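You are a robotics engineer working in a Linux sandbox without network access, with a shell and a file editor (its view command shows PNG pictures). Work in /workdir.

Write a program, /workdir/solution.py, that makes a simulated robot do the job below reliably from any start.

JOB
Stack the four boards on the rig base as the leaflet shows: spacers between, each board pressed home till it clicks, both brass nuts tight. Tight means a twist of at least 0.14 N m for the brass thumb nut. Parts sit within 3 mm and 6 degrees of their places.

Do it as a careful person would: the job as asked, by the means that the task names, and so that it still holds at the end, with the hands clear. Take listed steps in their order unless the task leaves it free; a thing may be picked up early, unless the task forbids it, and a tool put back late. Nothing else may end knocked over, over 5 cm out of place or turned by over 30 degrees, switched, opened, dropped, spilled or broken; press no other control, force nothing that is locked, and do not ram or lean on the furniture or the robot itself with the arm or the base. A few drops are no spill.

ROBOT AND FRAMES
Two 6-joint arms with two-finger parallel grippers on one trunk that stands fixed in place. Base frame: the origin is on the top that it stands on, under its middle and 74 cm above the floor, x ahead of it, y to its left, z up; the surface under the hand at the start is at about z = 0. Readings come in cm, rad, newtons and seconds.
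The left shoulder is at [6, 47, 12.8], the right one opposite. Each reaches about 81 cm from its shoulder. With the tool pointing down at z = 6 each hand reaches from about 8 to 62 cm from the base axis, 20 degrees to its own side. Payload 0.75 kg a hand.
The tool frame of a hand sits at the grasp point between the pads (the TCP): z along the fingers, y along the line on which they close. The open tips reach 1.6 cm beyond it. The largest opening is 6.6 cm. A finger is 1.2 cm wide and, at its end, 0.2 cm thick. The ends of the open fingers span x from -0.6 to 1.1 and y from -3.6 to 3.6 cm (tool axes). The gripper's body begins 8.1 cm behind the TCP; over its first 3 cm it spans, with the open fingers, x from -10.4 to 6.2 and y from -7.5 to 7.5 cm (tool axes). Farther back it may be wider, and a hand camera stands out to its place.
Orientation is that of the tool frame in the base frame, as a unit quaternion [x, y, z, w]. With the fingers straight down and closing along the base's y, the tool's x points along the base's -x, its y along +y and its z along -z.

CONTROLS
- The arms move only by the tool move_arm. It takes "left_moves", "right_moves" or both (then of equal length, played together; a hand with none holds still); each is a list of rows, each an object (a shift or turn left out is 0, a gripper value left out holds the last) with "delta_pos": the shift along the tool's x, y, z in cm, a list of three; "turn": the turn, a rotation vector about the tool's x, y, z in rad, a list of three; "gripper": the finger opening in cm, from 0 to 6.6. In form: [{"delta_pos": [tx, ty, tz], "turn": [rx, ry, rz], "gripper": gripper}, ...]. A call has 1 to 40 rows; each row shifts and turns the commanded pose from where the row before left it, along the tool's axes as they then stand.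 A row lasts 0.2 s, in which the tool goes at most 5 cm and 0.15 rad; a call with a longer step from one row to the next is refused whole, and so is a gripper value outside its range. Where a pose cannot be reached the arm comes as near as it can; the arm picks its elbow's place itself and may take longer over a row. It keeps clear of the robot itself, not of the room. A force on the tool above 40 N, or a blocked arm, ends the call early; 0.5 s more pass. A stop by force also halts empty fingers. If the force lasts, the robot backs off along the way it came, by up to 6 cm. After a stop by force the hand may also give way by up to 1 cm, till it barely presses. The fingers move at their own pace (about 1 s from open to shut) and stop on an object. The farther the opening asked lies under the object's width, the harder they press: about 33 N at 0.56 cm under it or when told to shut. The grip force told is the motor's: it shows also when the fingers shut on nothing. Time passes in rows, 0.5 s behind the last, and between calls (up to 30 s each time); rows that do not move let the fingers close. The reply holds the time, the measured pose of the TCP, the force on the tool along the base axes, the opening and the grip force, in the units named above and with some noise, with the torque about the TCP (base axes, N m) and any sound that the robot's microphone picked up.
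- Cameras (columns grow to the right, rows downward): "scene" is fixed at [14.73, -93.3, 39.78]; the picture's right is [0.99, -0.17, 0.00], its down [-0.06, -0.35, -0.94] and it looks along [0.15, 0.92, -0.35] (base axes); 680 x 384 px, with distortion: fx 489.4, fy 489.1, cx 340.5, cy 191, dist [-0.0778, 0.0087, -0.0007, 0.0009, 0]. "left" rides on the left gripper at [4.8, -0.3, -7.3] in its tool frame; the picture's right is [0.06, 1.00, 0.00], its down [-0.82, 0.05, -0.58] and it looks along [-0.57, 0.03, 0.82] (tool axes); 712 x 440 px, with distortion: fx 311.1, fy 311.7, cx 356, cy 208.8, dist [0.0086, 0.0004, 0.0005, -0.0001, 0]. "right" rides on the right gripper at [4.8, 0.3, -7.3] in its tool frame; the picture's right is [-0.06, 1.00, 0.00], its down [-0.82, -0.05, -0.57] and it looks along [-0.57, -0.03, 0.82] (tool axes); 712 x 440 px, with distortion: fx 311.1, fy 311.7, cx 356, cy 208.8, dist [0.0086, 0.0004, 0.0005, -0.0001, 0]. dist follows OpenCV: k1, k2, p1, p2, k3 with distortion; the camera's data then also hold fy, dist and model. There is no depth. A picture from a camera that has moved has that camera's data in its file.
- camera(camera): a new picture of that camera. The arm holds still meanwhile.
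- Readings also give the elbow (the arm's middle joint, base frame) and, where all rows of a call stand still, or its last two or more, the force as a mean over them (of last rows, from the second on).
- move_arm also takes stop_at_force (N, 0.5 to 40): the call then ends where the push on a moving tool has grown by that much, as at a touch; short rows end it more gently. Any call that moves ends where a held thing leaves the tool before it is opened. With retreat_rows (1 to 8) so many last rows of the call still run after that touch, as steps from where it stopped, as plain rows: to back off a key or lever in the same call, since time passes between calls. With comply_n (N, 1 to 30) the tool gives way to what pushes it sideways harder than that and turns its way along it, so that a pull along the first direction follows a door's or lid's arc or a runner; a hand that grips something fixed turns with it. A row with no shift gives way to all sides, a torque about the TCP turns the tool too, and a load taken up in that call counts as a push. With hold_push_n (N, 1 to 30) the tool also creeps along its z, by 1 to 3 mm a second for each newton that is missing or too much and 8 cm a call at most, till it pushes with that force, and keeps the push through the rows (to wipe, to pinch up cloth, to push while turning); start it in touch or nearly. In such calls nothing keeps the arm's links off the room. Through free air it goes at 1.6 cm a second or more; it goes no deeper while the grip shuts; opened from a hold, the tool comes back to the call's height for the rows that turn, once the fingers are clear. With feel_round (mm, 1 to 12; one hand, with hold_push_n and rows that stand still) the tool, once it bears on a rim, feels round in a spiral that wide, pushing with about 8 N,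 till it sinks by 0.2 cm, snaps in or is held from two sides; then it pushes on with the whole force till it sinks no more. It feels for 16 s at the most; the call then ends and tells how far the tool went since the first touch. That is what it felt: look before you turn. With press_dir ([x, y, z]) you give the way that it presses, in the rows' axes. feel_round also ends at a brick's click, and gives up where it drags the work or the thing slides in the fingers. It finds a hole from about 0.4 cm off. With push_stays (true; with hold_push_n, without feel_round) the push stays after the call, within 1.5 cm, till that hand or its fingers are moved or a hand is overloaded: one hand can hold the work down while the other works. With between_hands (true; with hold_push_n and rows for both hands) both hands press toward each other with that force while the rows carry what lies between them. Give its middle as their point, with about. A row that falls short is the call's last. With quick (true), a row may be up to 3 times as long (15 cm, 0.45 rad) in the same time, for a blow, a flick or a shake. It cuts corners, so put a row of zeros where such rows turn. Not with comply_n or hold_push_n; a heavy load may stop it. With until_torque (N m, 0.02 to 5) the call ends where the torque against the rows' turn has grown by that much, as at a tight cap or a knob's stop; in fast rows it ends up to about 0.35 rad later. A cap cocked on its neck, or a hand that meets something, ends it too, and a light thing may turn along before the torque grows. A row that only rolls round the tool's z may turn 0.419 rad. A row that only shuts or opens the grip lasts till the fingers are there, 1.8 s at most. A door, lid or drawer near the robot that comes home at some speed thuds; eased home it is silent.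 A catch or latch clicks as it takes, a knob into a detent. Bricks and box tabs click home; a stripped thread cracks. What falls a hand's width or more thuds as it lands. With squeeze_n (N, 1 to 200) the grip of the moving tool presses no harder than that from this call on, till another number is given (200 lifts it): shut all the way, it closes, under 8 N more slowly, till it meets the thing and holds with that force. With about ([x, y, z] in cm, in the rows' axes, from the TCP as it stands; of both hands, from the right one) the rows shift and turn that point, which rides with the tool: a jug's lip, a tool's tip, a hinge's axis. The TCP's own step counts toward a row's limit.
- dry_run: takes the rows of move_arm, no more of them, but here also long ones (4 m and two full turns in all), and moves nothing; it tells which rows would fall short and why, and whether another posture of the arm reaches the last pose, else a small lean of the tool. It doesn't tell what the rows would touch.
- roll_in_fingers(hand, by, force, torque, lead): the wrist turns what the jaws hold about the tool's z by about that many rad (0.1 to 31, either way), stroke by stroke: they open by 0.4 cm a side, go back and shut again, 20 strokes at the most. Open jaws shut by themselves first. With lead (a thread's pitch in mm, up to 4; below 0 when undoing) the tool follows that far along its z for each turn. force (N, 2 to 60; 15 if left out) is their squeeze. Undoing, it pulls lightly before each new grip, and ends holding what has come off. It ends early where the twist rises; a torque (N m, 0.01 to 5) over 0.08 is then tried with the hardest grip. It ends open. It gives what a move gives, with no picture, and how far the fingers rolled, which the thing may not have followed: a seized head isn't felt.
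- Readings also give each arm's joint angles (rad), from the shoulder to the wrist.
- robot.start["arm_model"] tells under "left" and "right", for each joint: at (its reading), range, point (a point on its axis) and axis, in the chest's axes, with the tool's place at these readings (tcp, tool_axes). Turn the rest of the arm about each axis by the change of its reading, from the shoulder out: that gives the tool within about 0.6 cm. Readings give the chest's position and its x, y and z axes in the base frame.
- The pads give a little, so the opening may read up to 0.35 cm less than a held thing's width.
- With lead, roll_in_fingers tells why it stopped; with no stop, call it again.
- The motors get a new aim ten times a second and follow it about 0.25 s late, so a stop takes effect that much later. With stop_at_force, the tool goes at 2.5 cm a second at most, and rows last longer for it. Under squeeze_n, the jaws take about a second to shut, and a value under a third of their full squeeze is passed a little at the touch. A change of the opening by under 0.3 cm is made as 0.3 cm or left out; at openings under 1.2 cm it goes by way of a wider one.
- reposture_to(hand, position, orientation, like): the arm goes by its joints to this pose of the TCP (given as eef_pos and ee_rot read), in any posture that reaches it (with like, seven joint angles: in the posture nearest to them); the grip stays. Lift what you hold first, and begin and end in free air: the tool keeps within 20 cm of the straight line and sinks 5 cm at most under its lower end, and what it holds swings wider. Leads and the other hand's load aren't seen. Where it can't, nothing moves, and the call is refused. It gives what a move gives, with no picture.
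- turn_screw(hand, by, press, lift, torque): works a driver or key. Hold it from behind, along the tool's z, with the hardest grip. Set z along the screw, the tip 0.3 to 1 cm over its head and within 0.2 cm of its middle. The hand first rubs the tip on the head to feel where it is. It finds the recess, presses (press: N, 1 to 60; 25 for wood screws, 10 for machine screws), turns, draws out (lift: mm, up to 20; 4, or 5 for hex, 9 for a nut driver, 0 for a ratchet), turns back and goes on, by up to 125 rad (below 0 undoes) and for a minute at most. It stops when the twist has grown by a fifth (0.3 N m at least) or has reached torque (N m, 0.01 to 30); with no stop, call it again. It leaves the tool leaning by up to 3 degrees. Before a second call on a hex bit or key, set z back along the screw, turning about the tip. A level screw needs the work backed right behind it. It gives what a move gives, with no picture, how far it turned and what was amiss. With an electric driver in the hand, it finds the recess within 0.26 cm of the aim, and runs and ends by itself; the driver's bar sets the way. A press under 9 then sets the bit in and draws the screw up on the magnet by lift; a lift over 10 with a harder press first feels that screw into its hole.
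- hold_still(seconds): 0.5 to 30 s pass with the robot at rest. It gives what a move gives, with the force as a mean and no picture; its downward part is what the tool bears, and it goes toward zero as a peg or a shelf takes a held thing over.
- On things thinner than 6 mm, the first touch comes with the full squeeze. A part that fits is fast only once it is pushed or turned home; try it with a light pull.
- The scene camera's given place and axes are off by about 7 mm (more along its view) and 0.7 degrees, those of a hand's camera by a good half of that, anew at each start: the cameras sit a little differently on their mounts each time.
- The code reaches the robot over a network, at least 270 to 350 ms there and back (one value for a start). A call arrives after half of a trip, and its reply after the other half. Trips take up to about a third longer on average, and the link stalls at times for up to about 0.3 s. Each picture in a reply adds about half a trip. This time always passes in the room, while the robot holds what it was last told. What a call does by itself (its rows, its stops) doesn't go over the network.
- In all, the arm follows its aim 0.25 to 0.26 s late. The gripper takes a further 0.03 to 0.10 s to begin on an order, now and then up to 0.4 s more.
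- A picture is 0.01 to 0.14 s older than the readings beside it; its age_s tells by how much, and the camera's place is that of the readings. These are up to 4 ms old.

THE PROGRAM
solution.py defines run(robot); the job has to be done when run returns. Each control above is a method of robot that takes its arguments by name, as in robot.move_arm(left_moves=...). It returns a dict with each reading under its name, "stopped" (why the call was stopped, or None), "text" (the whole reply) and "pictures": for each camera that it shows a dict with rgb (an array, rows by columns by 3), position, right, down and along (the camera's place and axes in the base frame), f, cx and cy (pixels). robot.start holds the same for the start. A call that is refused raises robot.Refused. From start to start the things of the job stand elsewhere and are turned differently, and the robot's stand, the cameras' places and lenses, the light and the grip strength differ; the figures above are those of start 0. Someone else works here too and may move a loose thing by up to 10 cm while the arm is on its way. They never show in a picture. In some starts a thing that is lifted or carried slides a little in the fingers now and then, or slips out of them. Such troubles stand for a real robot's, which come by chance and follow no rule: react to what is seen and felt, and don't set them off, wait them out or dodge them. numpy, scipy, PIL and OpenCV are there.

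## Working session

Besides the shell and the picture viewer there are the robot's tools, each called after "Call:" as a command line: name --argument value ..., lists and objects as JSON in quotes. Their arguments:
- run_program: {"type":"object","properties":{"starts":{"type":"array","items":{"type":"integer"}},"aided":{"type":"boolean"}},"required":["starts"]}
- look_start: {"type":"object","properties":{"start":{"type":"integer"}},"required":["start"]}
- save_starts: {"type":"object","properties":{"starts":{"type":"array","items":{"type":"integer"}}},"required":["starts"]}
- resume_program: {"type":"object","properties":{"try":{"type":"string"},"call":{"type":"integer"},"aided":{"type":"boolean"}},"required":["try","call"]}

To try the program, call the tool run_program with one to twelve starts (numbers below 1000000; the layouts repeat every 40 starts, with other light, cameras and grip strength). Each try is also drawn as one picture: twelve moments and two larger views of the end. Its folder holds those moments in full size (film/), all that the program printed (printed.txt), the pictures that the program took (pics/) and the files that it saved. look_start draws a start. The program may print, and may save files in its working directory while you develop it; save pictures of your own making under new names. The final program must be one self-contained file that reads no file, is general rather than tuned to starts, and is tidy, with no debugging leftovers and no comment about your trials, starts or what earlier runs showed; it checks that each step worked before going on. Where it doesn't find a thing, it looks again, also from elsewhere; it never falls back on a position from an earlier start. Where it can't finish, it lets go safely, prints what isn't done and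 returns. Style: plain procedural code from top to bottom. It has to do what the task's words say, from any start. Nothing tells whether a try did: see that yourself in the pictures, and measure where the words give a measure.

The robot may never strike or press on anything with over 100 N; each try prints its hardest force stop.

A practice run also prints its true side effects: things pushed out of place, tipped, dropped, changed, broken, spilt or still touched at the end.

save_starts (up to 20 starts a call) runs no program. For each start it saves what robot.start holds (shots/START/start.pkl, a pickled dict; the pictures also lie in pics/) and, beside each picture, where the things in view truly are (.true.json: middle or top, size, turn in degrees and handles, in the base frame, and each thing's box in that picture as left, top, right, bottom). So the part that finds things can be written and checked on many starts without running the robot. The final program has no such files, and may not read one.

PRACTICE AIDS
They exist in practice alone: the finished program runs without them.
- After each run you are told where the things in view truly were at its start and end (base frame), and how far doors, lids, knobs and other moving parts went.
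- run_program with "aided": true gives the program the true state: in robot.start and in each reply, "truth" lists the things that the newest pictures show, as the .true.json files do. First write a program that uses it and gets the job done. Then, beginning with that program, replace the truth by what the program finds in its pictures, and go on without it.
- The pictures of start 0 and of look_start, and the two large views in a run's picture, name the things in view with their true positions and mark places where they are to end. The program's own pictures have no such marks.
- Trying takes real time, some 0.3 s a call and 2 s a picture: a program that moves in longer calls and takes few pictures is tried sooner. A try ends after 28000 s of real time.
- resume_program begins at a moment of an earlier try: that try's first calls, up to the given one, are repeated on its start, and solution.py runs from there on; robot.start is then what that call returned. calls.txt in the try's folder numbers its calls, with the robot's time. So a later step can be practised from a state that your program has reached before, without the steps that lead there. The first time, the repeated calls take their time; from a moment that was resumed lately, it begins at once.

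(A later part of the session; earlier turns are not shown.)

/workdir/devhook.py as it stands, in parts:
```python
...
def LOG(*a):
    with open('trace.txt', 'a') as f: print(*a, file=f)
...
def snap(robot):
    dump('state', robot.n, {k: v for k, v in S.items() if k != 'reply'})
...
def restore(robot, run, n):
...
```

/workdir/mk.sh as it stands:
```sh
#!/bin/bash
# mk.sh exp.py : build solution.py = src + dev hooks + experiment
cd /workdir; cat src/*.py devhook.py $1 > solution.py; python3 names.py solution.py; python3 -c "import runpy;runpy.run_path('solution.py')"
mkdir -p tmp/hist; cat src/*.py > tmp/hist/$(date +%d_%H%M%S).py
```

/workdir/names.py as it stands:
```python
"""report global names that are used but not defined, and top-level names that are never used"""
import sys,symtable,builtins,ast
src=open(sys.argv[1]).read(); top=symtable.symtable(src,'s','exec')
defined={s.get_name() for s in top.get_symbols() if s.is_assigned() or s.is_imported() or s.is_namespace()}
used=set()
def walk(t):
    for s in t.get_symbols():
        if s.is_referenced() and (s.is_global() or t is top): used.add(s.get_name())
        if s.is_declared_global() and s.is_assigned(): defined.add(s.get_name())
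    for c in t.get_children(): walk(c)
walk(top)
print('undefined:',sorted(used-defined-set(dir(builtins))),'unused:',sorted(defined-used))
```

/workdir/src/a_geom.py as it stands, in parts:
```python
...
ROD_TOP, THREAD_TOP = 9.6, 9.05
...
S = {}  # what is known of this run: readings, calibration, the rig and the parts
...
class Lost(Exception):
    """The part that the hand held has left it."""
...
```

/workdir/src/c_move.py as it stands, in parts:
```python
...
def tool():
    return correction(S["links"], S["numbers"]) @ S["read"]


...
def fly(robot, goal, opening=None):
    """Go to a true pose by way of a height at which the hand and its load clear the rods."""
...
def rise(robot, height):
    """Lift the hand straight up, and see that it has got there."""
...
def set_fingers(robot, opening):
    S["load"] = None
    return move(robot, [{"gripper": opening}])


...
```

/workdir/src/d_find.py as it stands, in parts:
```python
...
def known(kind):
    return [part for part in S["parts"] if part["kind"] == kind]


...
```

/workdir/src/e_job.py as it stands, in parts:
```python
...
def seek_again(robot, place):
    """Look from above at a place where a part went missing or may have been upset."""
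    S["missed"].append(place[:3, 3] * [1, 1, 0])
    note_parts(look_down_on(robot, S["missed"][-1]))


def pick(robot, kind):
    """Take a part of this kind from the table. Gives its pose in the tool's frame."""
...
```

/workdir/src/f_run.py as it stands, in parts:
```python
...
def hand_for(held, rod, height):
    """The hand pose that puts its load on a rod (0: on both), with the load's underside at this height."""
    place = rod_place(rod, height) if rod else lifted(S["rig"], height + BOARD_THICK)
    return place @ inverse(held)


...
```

View /workdir/tmp/a.png

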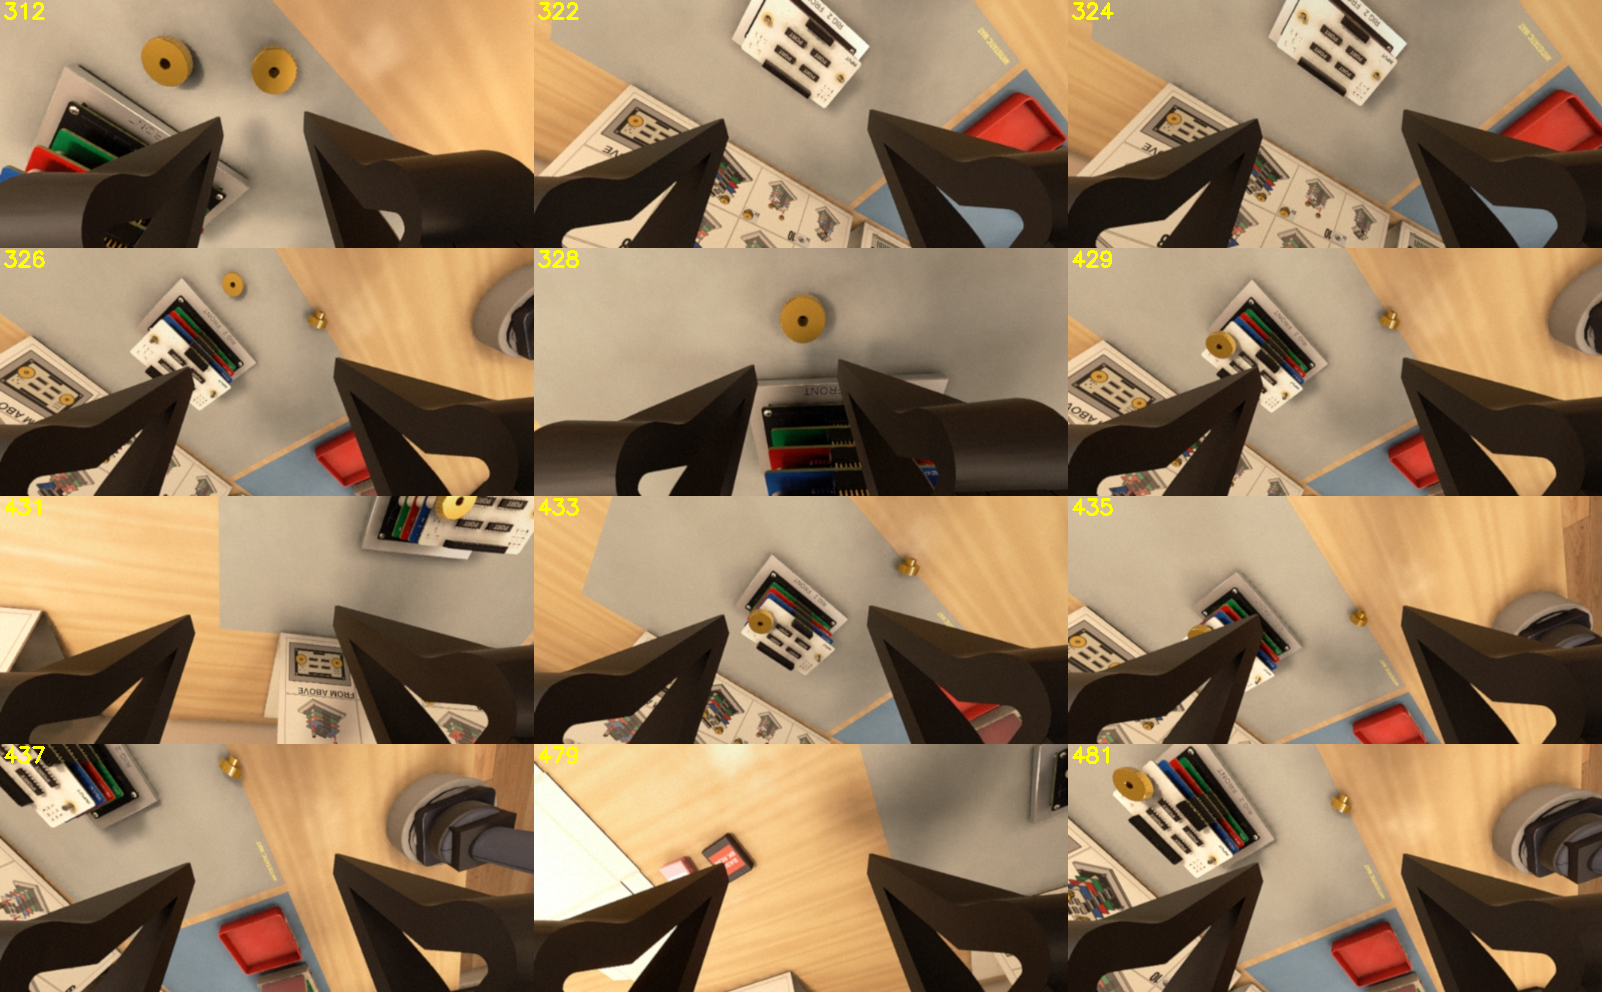

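```bash
cd /workdir; grep -H "put_on nut 1" runs/037_start{1083,1166,1414,1538}/trace.txt; cat > exp/drop.tpl <<'E'

def run(robot):
    global move
    robot = restore(robot, 'RUN', CALL)
    rng = np.random.default_rng(SEED); real = move
    def nut(): return [(t['centre'], t['tilt']) for t in robot.truth if 'brass' in t['name'] and abs(t['centre'][2] - 9.5) > .15]
    try:
        for k in range(DROPS):
            move = real; n0 = robot.n
            held = pick(robot, 'nut'); LOG(robot.n, '== PICKED after', robot.n - n0)
            def slip(robot, rows, **o):
                global move
                move = real; j = int(rng.integers(0, max(1, len(rows) - 6))); rows[j]['gripper'] = 3.4; S['load'] = None
                real(robot, rows[:j + 3]); raise Lost()
            move = slip
            try: fly(robot, hand_for(held, 1, ROD_TOP + 1.5))
            except Lost: pass
            at = tool(); set_fingers(robot, 3.5); rise(robot, 2); seek_again(robot, at)
            LOG(robot.n, '== DROPPED from', at[:3, 3], nut(), 'known', len(known('nut')))
    except Exception: LOG('== FAIL', traceback.format_exc()[-70:].strip(), nut())
    snap(robot)
E
cat > drop.sh <<'E'
#!/bin/bash
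cd /workdir; sed "s/RUN/$1/; s/CALL/$2/; s/SEED/$3/; s/DROPS/$4/" exp/drop.tpl > exp/e20.py; ./mk.sh exp/e20.py
E
chmod +x drop.sh
```

```text
runs/037_start1083/trace.txt:402 put_on nut 1 t 751.7
runs/037_start1166/trace.txt:411 put_on nut 1 t 752.8
runs/037_start1414/trace.txt:405 put_on nut 1 t 756.5
runs/037_start1538/trace.txt:408 put_on nut 1 t 759.0
```

```bash
cd /workdir && cmp solution.py tmp/final_040.py && echo SAME && wc solution.py && ls runs | tail -20
```

```text
SAME
 1376  8628 63603 solution.py
037_start1332
037_start1373
037_start1414
037_start1456
037_start1497
037_start1538
038_start2015
039_start2015
040_start2000
040_start2059
040_start2100
040_start2141
040_start2182
040_start2224
040_start2266
040_start2308
040_start2349
040_start2390
040_start2433
040_start2475
```

```bash
cd /workdir && sed -n 1,420p solution.py
```

```text
"""Stack four boards with spacers on the rig base and tighten the two brass nuts (right arm, hand camera).

Lengths are in cm. Poses are 4 x 4 matrices. A "read" pose is what the motors report; a "true" pose is
that reading corrected by the calibration, which the program fits to its pictures of the rig.
"""
from itertools import product

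import cv2
import numpy as np
from scipy.optimize import least_squares
from scipy.spatial.transform import Rotation

# The parts. Their own x points from the short header to the long one, y along the board, z up.
ORDER = ["green", "red", "blue", "white"]
RODS = {-1: "on the right rod", 1: "on the left rod", 0: "board"}
PLATE_HALF, PLATE_TOP = (4.6, 6.9), 1.2
RIG_HALF, RIG_TOP = (3.4, 5.8), 1.96
SCREW_AT, SCREW_R = (2.945, 5.345, 2.03), 0.226
HOLE_X, HOLE_Y, HOLE_R, RING_R = -0.6, 4.2, 0.285, 0.525
ROD_TOP, THREAD_TOP = 9.6, 9.05
BOARD_HALF, BOARD_THICK, BOARD_LYING, HEADER_HIGH = (2.8, 5.0), 0.16, 1.26, 1.05
# The x and the fingers' opening at which their tips bear on flat places of each board, and on its two headers.
PRESS_AT = {"green": (0.3, 0), "red": (-0.1, 1.7), "blue": (0.15, 1.9), "white": (0, 0), "headers": (-0.05, 4.85)}
# Radius, bore, height, the height of the widest part's lower edge, and the tilts at which a fallen one can rest.
ROUND = {"spacer": dict(r=0.6, bore=0.26, high=1.5, hem=0.0, tilts=[np.pi / 2]),
         "nut": dict(r=1.27, bore=0.27, high=1.7, hem=0.78, tilts=[0.91, np.pi / 2])}
COLLAR_R = 0.5
LEVEL = ROUND["spacer"]["high"] + BOARD_THICK

# The hand and the arm.
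TIP, OPEN = 1.6, 6.6
SLID_OUT = TIP - 0.25  # a board whose face lies farther down the fingers hangs by its headers alone
# In the tool's frame: the hull of a finger, and the TCP with the corners of the gripper's body.
FINGER = np.array([[0.92, 0, 1.53], [0.92, 0.16, 1.53], [-0.09, 0, 1.53], [2.23, 3.52, -5.5], [-2.9, 0.7, -5.5]])
BODY = np.array([[0, 0, 0], [3.7, -7.4, -5], [3.7, 0, -5], [3.7, 7.4, -5], [6.2, 0, -8], [-10.4, 0, -10]])
FOOT_R, FOOT_TOP, MAST_R = 11.2, 10.0, 5.0
SAFE = 14.0  # at this height the hand and its load clear the rods
JOINTS = [0, 1, 3, 4, 5, 6]
FRICTION = np.array([5, 10, 8, 2, 3, 5]) / 1000  # how far each joint trails its command, in rad
# How large the calibration's numbers may be: joint offsets, the camera's shift and turn on its mount, joint sag.
NUMBER_SPREAD = np.r_[1e-6, 0.012, 0.012, [0.035] * 3, [0.4] * 3, [0.008] * 3, 1e-6, 0.005, 0.005, 0.04, 0.03, 1e-6]
X, Y, Z = np.eye(3)
# Places on the table at which the camera is aimed when it seeks things.
TABLE = [np.array([x, y, 0.0]) for x, y in [
    (19, -24), (19, -10), (16, -34), (27, -36), (27, -4), (37, -34), (38, -6), (19, -45),
    (9, -34), (15, 0), (10, -20), (30, -50), (25, 8), (36, 6), (44, -46), (17, -54),
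    (44, -20), (25, -44), (25, -55), (47, -5), (48, -35), (28, -26), (36, -14), (38, -45)]]
# Views of the rig for the calibration: the hand's height, yaw and lean.
RIG_VIEWS = [(15, 0, 0), (14, 0.1, 0.45), (14, -0.8, 0.2), (14, -1.6, 0.4), (14, -1.6, -0.2), (14, 0, -0.4),
             (14, 0.8, 0), (14, 1.6, 0.5), (14, 1.6, -0.1), (14, 2.6, 0), (14, 1.6, -0.5), (26, 0.8, -0.1)]

# Turning a nut: the hand's height over its underside, the push on it in N, and the wrist's swing each way.
NUT_GRIP, NUT_PUSH, SWING = 2.4, 6, 2.85
SNUG, TIGHT = 0.09, 0.17  # twists in N m beyond the wrist's friction

S = {}  # what is known of this run: readings, calibration, the rig and the parts


class Failed(Exception):
    """A step that could not be done."""


class Lost(Exception):
    """The part that the hand held has left it."""


# ---------------------------------------------------------------- poses

def rot(vector):
    return cv2.Rodrigues(np.array(vector, float))[0]


def rotvec(matrix):
    skew = np.array([matrix[2, 1] - matrix[1, 2], matrix[0, 2] - matrix[2, 0], matrix[1, 0] - matrix[0, 1]]) / 2
    sine, cosine = np.linalg.norm(skew), (np.trace(matrix) - 1) / 2
    if cosine < -0.99:
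        return cv2.Rodrigues(np.ascontiguousarray(matrix))[0].ravel()
    return skew * (np.arctan2(sine, cosine) / sine if sine > 1e-12 else 1.0)


def pose(position=(0, 0, 0), axes=np.eye(3)):
    result = np.eye(4)
    result[:3, :3], result[:3, 3] = axes, position
    return result


def inverse(T):
    return pose(-T[:3, :3].T @ T[:3, 3], T[:3, :3].T)


def carry(T, points):
    return np.asarray(points, float) @ T[:3, :3].T + T[:3, 3]


def nudge(T, step):
    """T shifted by step[:3] and turned about its own origin by step[3:], both along the outer axes."""
    return pose(T[:3, 3] + step[:3], rot(step[3:]) @ T[:3, :3])


def gap(goal, T):
    """The step by which nudge takes T to goal."""
    return np.r_[goal[:3, 3] - T[:3, 3], rotvec(goal[:3, :3] @ T[:3, :3].T)]


def lifted(T, height):
    return pose(T[:3, 3] + height * Z, T[:3, :3])


def flat(x, y, yaw, z=0.0):
    return pose([x, y, z], rot(yaw * Z))


def yaw_of(T):
    return np.arctan2(T[1, 0], T[0, 0])


def wrap(angle):
    return (angle + np.pi) % (2 * np.pi) - np.pi


def hand(position, yaw=0.0, lean=0.0):
    """A tool pose with the fingers down, the camera looking toward yaw, the fingers leant that way by lean."""
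    return pose(position, rot(yaw * Z) @ rot((np.pi - lean) * Y))


# ---------------------------------------------------------------- the arm's model

def chain(q):
    """The joints' axes and points, and the read tool pose, at the six joint angles q."""
    model, T, axes, points = S["arm"], S["chest"], [], []
    for j, angle in zip(JOINTS, q):
        axis, point = np.array(model["axis"][j]) / np.linalg.norm(model["axis"][j]), np.array(model["point"][j])
        axes.append(T[:3, :3] @ axis)
        points.append(carry(T, point))
        turn = rot(axis * (angle - model["at"][j]))
        T = T @ pose(point - turn @ point, turn)
    u, _, vt = np.linalg.svd(np.array(model["tool_axes"]).T)
    return np.array(axes), np.array(points), T @ pose(model["tcp"], u @ vt)


def jacobian(q):
    axes, points, tool = chain(q)
    return np.vstack([np.cross(axes, tool[:3, 3] - points).T, axes.T])


def link_data(q):
    """The joints' axes and points, and a measure of the torque that the arm's weight puts on each."""
    axes, points, tool = chain(q)
    masses = [(points[2], 0.7, 2), (points[3], 0.6, 3), (carry(tool, [-0.7, 0, -12]), 1.0, 6)]
    load = [sum(mass * np.cross(place - points[j], -Z) @ axes[j] for place, mass, joints in masses if j < joints)
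            for j in range(6)]
    return axes, points, np.array(load) / 50


# ---------------------------------------------------------------- pictures and outlines

def project(view, camera, points):
    local = carry(inverse(camera), points)
    depth = np.maximum(local[..., 2], 0.5)
    x, y = local[..., 0] / depth, local[..., 1] / depth
    k1, k2, p1, p2, k3 = view["dist"]
    r2 = np.minimum(x * x + y * y, 9.0)
    gain = 1 + r2 * (k1 + r2 * (k2 + r2 * k3))
    return np.stack([view["f"] * (x * gain + 2 * p1 * x * y + p2 * (r2 + 2 * x * x)) + view["cx"],
                     view["fy"] * (y * gain + p1 * (r2 + 2 * y * y) + 2 * p2 * x * y) + view["cy"]], -1)


def sample(image, pixels, method=cv2.INTER_LINEAR):
    pixels = np.atleast_2d(pixels).astype(np.float32)
    pixels = pixels[None] if pixels.ndim == 2 else pixels
    return cv2.remap(image, pixels[..., 0], pixels[..., 1], method)


def is_clear(view, pixels):
    return sample(view["clear"], pixels, cv2.INTER_NEAREST) > 0


# An outline has one row for each edge point: place, direction along the edge, direction outward,
# the colour mix that falls outward (zeros: any change of colour), and how far lower the edge shows where
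# its side faces the camera.

def side(a, b, outward, mix, count, drop=0.0):
    a, b = np.array(a, float), np.array(b, float)
    rest = np.r_[(b - a) / np.linalg.norm(b - a), outward, mix, drop]
    return np.c_[np.linspace(a, b, count), np.tile(rest, (count, 1))]


def rectangle(half, z, mix, drop=0.0):
    (hx, hy), sides = half, []
    for s in (-1, 1):
        sides.append(side([s * hx, 0.4 - hy, z], [s * hx, hy - 0.4, z], s * X, mix, 28, drop))
        sides.append(side([0.4 - hx, s * hy, z], [hx - 0.4, s * hy, z], s * Y, mix, 18, drop))
    return np.vstack(sides)


def circle(centre, radius, mix, count):
    angle = np.arange(count) * 2 * np.pi / count
    outward = np.c_[np.cos(angle), np.sin(angle), 0 * angle]
    return np.c_[centre + radius * outward, np.cross(Z, outward), outward, np.tile(np.r_[mix, 0], (count, 1))]


GREY = np.ones(3) / 3
COLOUR_MIX = {"green": [-0.7, 0.7, 0], "red": [0.7, -0.7, 0], "blue": [-0.7, 0, 0.7], "white": GREY}
ROUND_MIX = {"spacer": [0, 0, 1], "nut": [0.4, 0.4, -1]}
RING_MIX = {"green": [0.8, 0.2, 0], "red": [0, 0.8, 0.2], "blue": [0.7, 0.3, -0.3], "white": [0.5, 0.5, -1.2]}


def rig_outline(plate=True):
    screws = [circle(np.multiply(SCREW_AT, [sx, sy, 1]), SCREW_R, GREY, 10) for sx in (-1, 1) for sy in (-1, 1)]
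    frame = [rectangle(PLATE_HALF, PLATE_TOP, GREY, 0.09)] if plate else []
    return np.vstack([rectangle(RIG_HALF, RIG_TOP, -GREY, 0.07)] + frame + screws)


def board_outline(colour):
    edge = rectangle(BOARD_HALF, 0, COLOUR_MIX[colour], 0.025)
    beside_header = (np.abs(edge[:, 6]) > 0.5) & (np.abs(edge[:, 1]) < np.where(edge[:, 0] > 0, 2.8, 1.5))
    rings = [circle([HOLE_X, s * HOLE_Y, 0], RING_R, RING_MIX[colour], 20) for s in (-1, 1)]
    holes = [circle([HOLE_X, s * HOLE_Y, 0], HOLE_R, -GREY, 10) for s in (-1, 1)]
    return np.vstack([edge[~beside_header]] + rings + holes)


def round_outline(kind):
    top = ROUND[kind]["high"] * Z
    return np.vstack([circle(top, ROUND[kind]["r"], np.zeros(3), 36), circle(top, ROUND[kind]["bore"], -GREY, 12)])


def contour(kind, eye):
    """The contour and the bore of a spacer or nut, as a camera at eye sees them."""
    size, mix, edges = ROUND[kind], ROUND_MIX[kind], []
    for s, z in ((-1, size["hem"]), (1, size["high"])):
        rim, flank = circle(z * Z, size["r"], mix, 28), s * np.cross(Z, eye) / np.hypot(*eye[:2])
        edges.append(rim[(rim[:, 6:8] @ eye[:2] > size["r"]) != (s * (eye[2] - z) > 0)])
        if np.hypot(*eye[:2]) > 0.5 * abs(eye[2]):
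            wall = size["r"] * flank
            edges.append(side(wall + (size["hem"] + 0.15) * Z, wall + (size["high"] - 0.15) * Z, flank, mix, 7))
        if s * eye[2] > 0.4 * np.linalg.norm(eye) and (s > 0 or kind == "spacer"):
            edges.append(circle(z * Z, size["bore"], -GREY, 12))
        elif s > 0 and kind == "nut":
            edges.append(side(0.4 * flank, -0.4 * flank, -Z, mix, 6))
            edges += [side(COLLAR_R * out + 0.1 * Z, COLLAR_R * out + 0.5 * Z, out, mix, 4) for out in (-flank, flank)]
    return np.vstack(edges)


def find_edges(view, camera, outline, place, reach):
    """Seek each outline point across its edge. Gives the points (in the outline's frame), their pixels,
    the edges' normals in the picture, and how many points were in view."""
    points = outline[:, :3].copy()
    facing = ((carry(inverse(place), camera[:3, 3]) - points) * outline[:, 6:9]).sum(1) > 0
    points[:, 2] -= facing * outline[:, 12]
    eye = inverse(place) @ camera
    pixel = project(view, eye, points)
    along = project(view, eye, points + 0.01 * outline[:, 3:6]) - pixel
    along /= np.linalg.norm(along, axis=1)[:, None] + 1e-12
    normal = along[:, ::-1] * [1, -1]
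    normal *= np.sign((normal * (project(view, eye, points + 0.01 * outline[:, 6:9]) - pixel)).sum(1))[:, None]
    offsets = np.arange(-reach - 1, reach + 1.01, 0.25)
    track = pixel[:, None] + normal[:, None] * offsets[:, None]
    profile = sum(sample(view["rgb"], track + k * along[:, None], cv2.INTER_CUBIC) for k in (-1, 0, 1)) / 3
    change, mix = profile[:, :-6] - profile[:, 6:], outline[:, None, 9:12]
    fall = np.where(mix.any(2), (change * mix).sum(2), np.linalg.norm(change, axis=2))
    best = fall[:, 1:-1].argmax(1) + 1
    before, peak, after = (fall[np.arange(len(fall)), best + k] for k in (-1, 0, 1))
    offset = offsets[best + 3] + 0.25 * np.clip((before - after) / (2 * (before - 2 * peak + after) - 1e-6), -1, 1)
    found = pixel + normal * offset[:, None]
    in_view = is_clear(view, pixel)[0]
    good = in_view & is_clear(view, found)[0] & (peak > 7) & (peak >= np.maximum(before, after))
    return points[good], found[good], normal[good], in_view.sum()


def fit_outline(view, camera, outline, place, slack, reaches):
    """Move an outline from place till it lies on the picture's edges; slack tells how far (cm, rad) it may
    go along and about each axis. Gives its pose, the share of its visible points that fit, their number, and
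    the root of the information that the picture holds on a nudge of that pose."""
    slack = np.r_[np.maximum(slack, 1e-5), 0.3]
    state = np.zeros(7)  # the nudge, and by how many pixels bright areas bleed outward
    for reach in reaches:
        points, found, normal, in_view = find_edges(view, camera, outline, nudge(place, state[:6]), reach)
        if len(points) < 8:
            return place, 0.0, 0, np.zeros((6, 6))
        bleed = edge_signs(outline, points)

        def misses(step):
            moved = carry(nudge(place, step[:6]), points)
            return ((project(view, camera, moved) - found) * normal).sum(1) + bleed * step[6]

        for _ in range(4):
            miss = misses(state)
            slope = np.stack([(misses(state + 1e-4 * e) - miss) / 1e-4 for e in np.eye(7)], 1)
            weight = 1 / (1 + (miss / (0.1 + reach / 5)) ** 2) ** 2 / 0.5 ** 2
            normal_matrix = slope.T @ (slope * weight[:, None])
            pull = slope.T @ (miss * weight) + state / slack ** 2
            state = state - np.linalg.solve(normal_matrix + np.diag(slack ** -2), pull)
    fitting = int((np.abs(misses(state)) < max(0.8, 0.4 * reaches[-1])).sum())
    normal_matrix[6, 6] += slack[6] ** -2
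    information = normal_matrix[:6, :6] - np.outer(normal_matrix[:6, 6], normal_matrix[6, :6]) / normal_matrix[6, 6]
    values, vectors = np.linalg.eigh(information)
    return nudge(place, state[:6]), fitting / max(in_view, 1), fitting, (vectors * np.sqrt(np.maximum(values, 0))).T


def edge_signs(outline, points):
    nearest = np.abs(points[:, None, :2] - outline[None, :, :2]).sum(2).argmin(1)
    return np.clip(outline[nearest, 9:12].sum(1), -1, 1)


def fit_contour(view, kind, place, slack):
    """Fit a spacer or nut that is within a few millimetres of place, as finely as its distance allows."""
    eye = carry(inverse(place), view["camera"][:3, 3])
    reaches = np.array([0.35, 0.25, 0.18, 0.15]) * max(view["f"] / np.linalg.norm(eye), 12)
    return fit_outline(view, view["camera"], contour(kind, eye), place, slack, reaches)


# ---------------------------------------------------------------- moving

def correction(links, numbers):
    """The pose that takes a read tool pose to the true one: each joint has an offset and sags under its load."""
    T = np.eye(4)
    for axis, point, angle in zip(links[0], links[1], numbers[:6] + numbers[12:] * links[2]):
        turn = rot(axis * angle)
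        T = T @ pose(point - turn @ point, turn)
    return T


def read_pose(reply, arm):
    return pose(reply[arm + "_eef_pos"], Rotation.from_quat(reply[arm + "_ee_rot"]).as_matrix())


def note(reply):
    S["reply"], S["opening"], S["read"] = reply, reply["right_opening"], read_pose(reply, "right")
    S["q"] = np.array(reply["right_joint angles"])[JOINTS]
    S["links"] = link_data(S["q"])
    S["clicks"] += "snap" in reply.get("heard", "")
    return reply


def tool():
    return correction(S["links"], S["numbers"]) @ S["read"]


def polar(T):
    """Bearing and distance from the shoulder, height, and the hand's yaw as the wrist can reach it."""
    dx, dy = T[:2, 3] - S["shoulder"][:2]
    bearing = np.arctan2(dy, dx)
    return np.array([bearing, np.hypot(dx, dy), T[2, 3], bearing + wrap(np.arctan2(-T[0, 1], T[1, 1]) - bearing)])


def joints_for(goal):
    """The joint readings at which the tool truly stands at goal, or None if it is out of reach."""
    bearing, _, _, yaw = polar(goal)
    q, limits = np.array([bearing, 0.3, 1.4, 0, 1.6, bearing - yaw]), np.array(S["arm"]["range"])[JOINTS]
    for _ in range(25):
        miss = gap(goal, correction(link_data(q), S["numbers"]) @ chain(q)[2])
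        if np.abs(miss).max() < 1e-3:
            return q if (q > limits[:, 0] + 0.08).all() and (q < limits[:, 1] - 0.08).all() and q[2] > 0.3 else None
        step = np.linalg.lstsq(jacobian(q), miss, rcond=None)[0]
        q = q + step / max(1, 2 * np.abs(step).max())
    return None


def reachable(goal):
    """Whether the arm can take this pose, with the gripper clear of the arm's foot and of the mast."""
    q = joints_for(goal)
    if q is None:
        return False
    points = carry(chain(q)[2], BODY)
    from_foot, from_mast = (np.hypot(*(points[:, :2] - post[:2]).T) for post in (S["shoulder"], S["chest"][:3, 3]))
    clear_of_foot = (from_foot + np.maximum(points[:, 2] - FOOT_TOP, 0)).min() > FOOT_R and from_foot[0] > FOOT_R + 1.2
    return clear_of_foot and from_mast.min() > MAST_R


def within_reach(goal):
    """The goal, leant outward about the fingertips as little as it takes to reach it."""
    bearing = polar(goal)[0]
    for lean in np.arange(0, 0.9, 0.08):
        leant = nudge(goal, np.r_[0, 0, 0, lean * np.sin(bearing), -lean * np.cos(bearing), 0])
        if joints_for(leant) is not None:
            return leant
    raise Failed("a place is out of reach")


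def sweep(start, end, pace):
    """Poses from start to end, round the shoulder, at most pace cm apart and eased in and out."""
    a, b = polar(start), polar(end)
    upright = rot(-a[3] * Z) @ start[:3, :3]
    tilt = rotvec(rot(-b[3] * Z) @ end[:3, :3] @ upright.T)
    length = np.linalg.norm((b - a)[:3] * [max(a[1], b[1]), 1, 1])
    count = int(1.3 * max(length / pace, (abs(b[3] - a[3]) + np.linalg.norm(tilt)) / 0.14)) + 1
    poses = []
    for t in np.arange(1, count + 1) / count:
        t -= 0.28 * np.sin(2 * np.pi * t) / (2 * np.pi)
        bearing, distance, height, yaw = a + t * (b - a)
        place = S["shoulder"][:2] + distance * np.array([np.cos(bearing), np.sin(bearing)])
        poses.append(pose([*place, height], rot(yaw * Z) @ rot(t * tilt) @ upright))
    return poses


def rows_along(poses):
    steps = [inverse(a) @ b for a, b in zip(poses, poses[1:])]
    return [{"delta_pos": step[:3, 3].tolist(), "turn": rotvec(step[:3, :3]).tolist()} for step in steps]


def holds(kind):
    return -0.45 < S["opening"] - 2 * (ROUND[kind]["r"] if kind in ROUND else BOARD_HALF[0]) < 0.2


def move(robot, rows, **options):
    reply = note(robot.move_arm(right_moves=rows, **options))
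    if reply["stopped"]:  # the command is now the measured pose, below which the arm sags
        S["aim"] = S["q"] + FRICTION * [0, 1, 0, 0, 0, 0]
    if S["load"] and not holds(S["load"]):
        S["load"] = None
        raise Lost("a part left the fingers")
    return reply


def trail():
    """How far each joint still lags behind the angle at which it would come to rest."""
    return np.clip(S["aim"] - S["q"], -FRICTION, FRICTION)


def travel(robot, goals, pace=4.0, opening=None):
```

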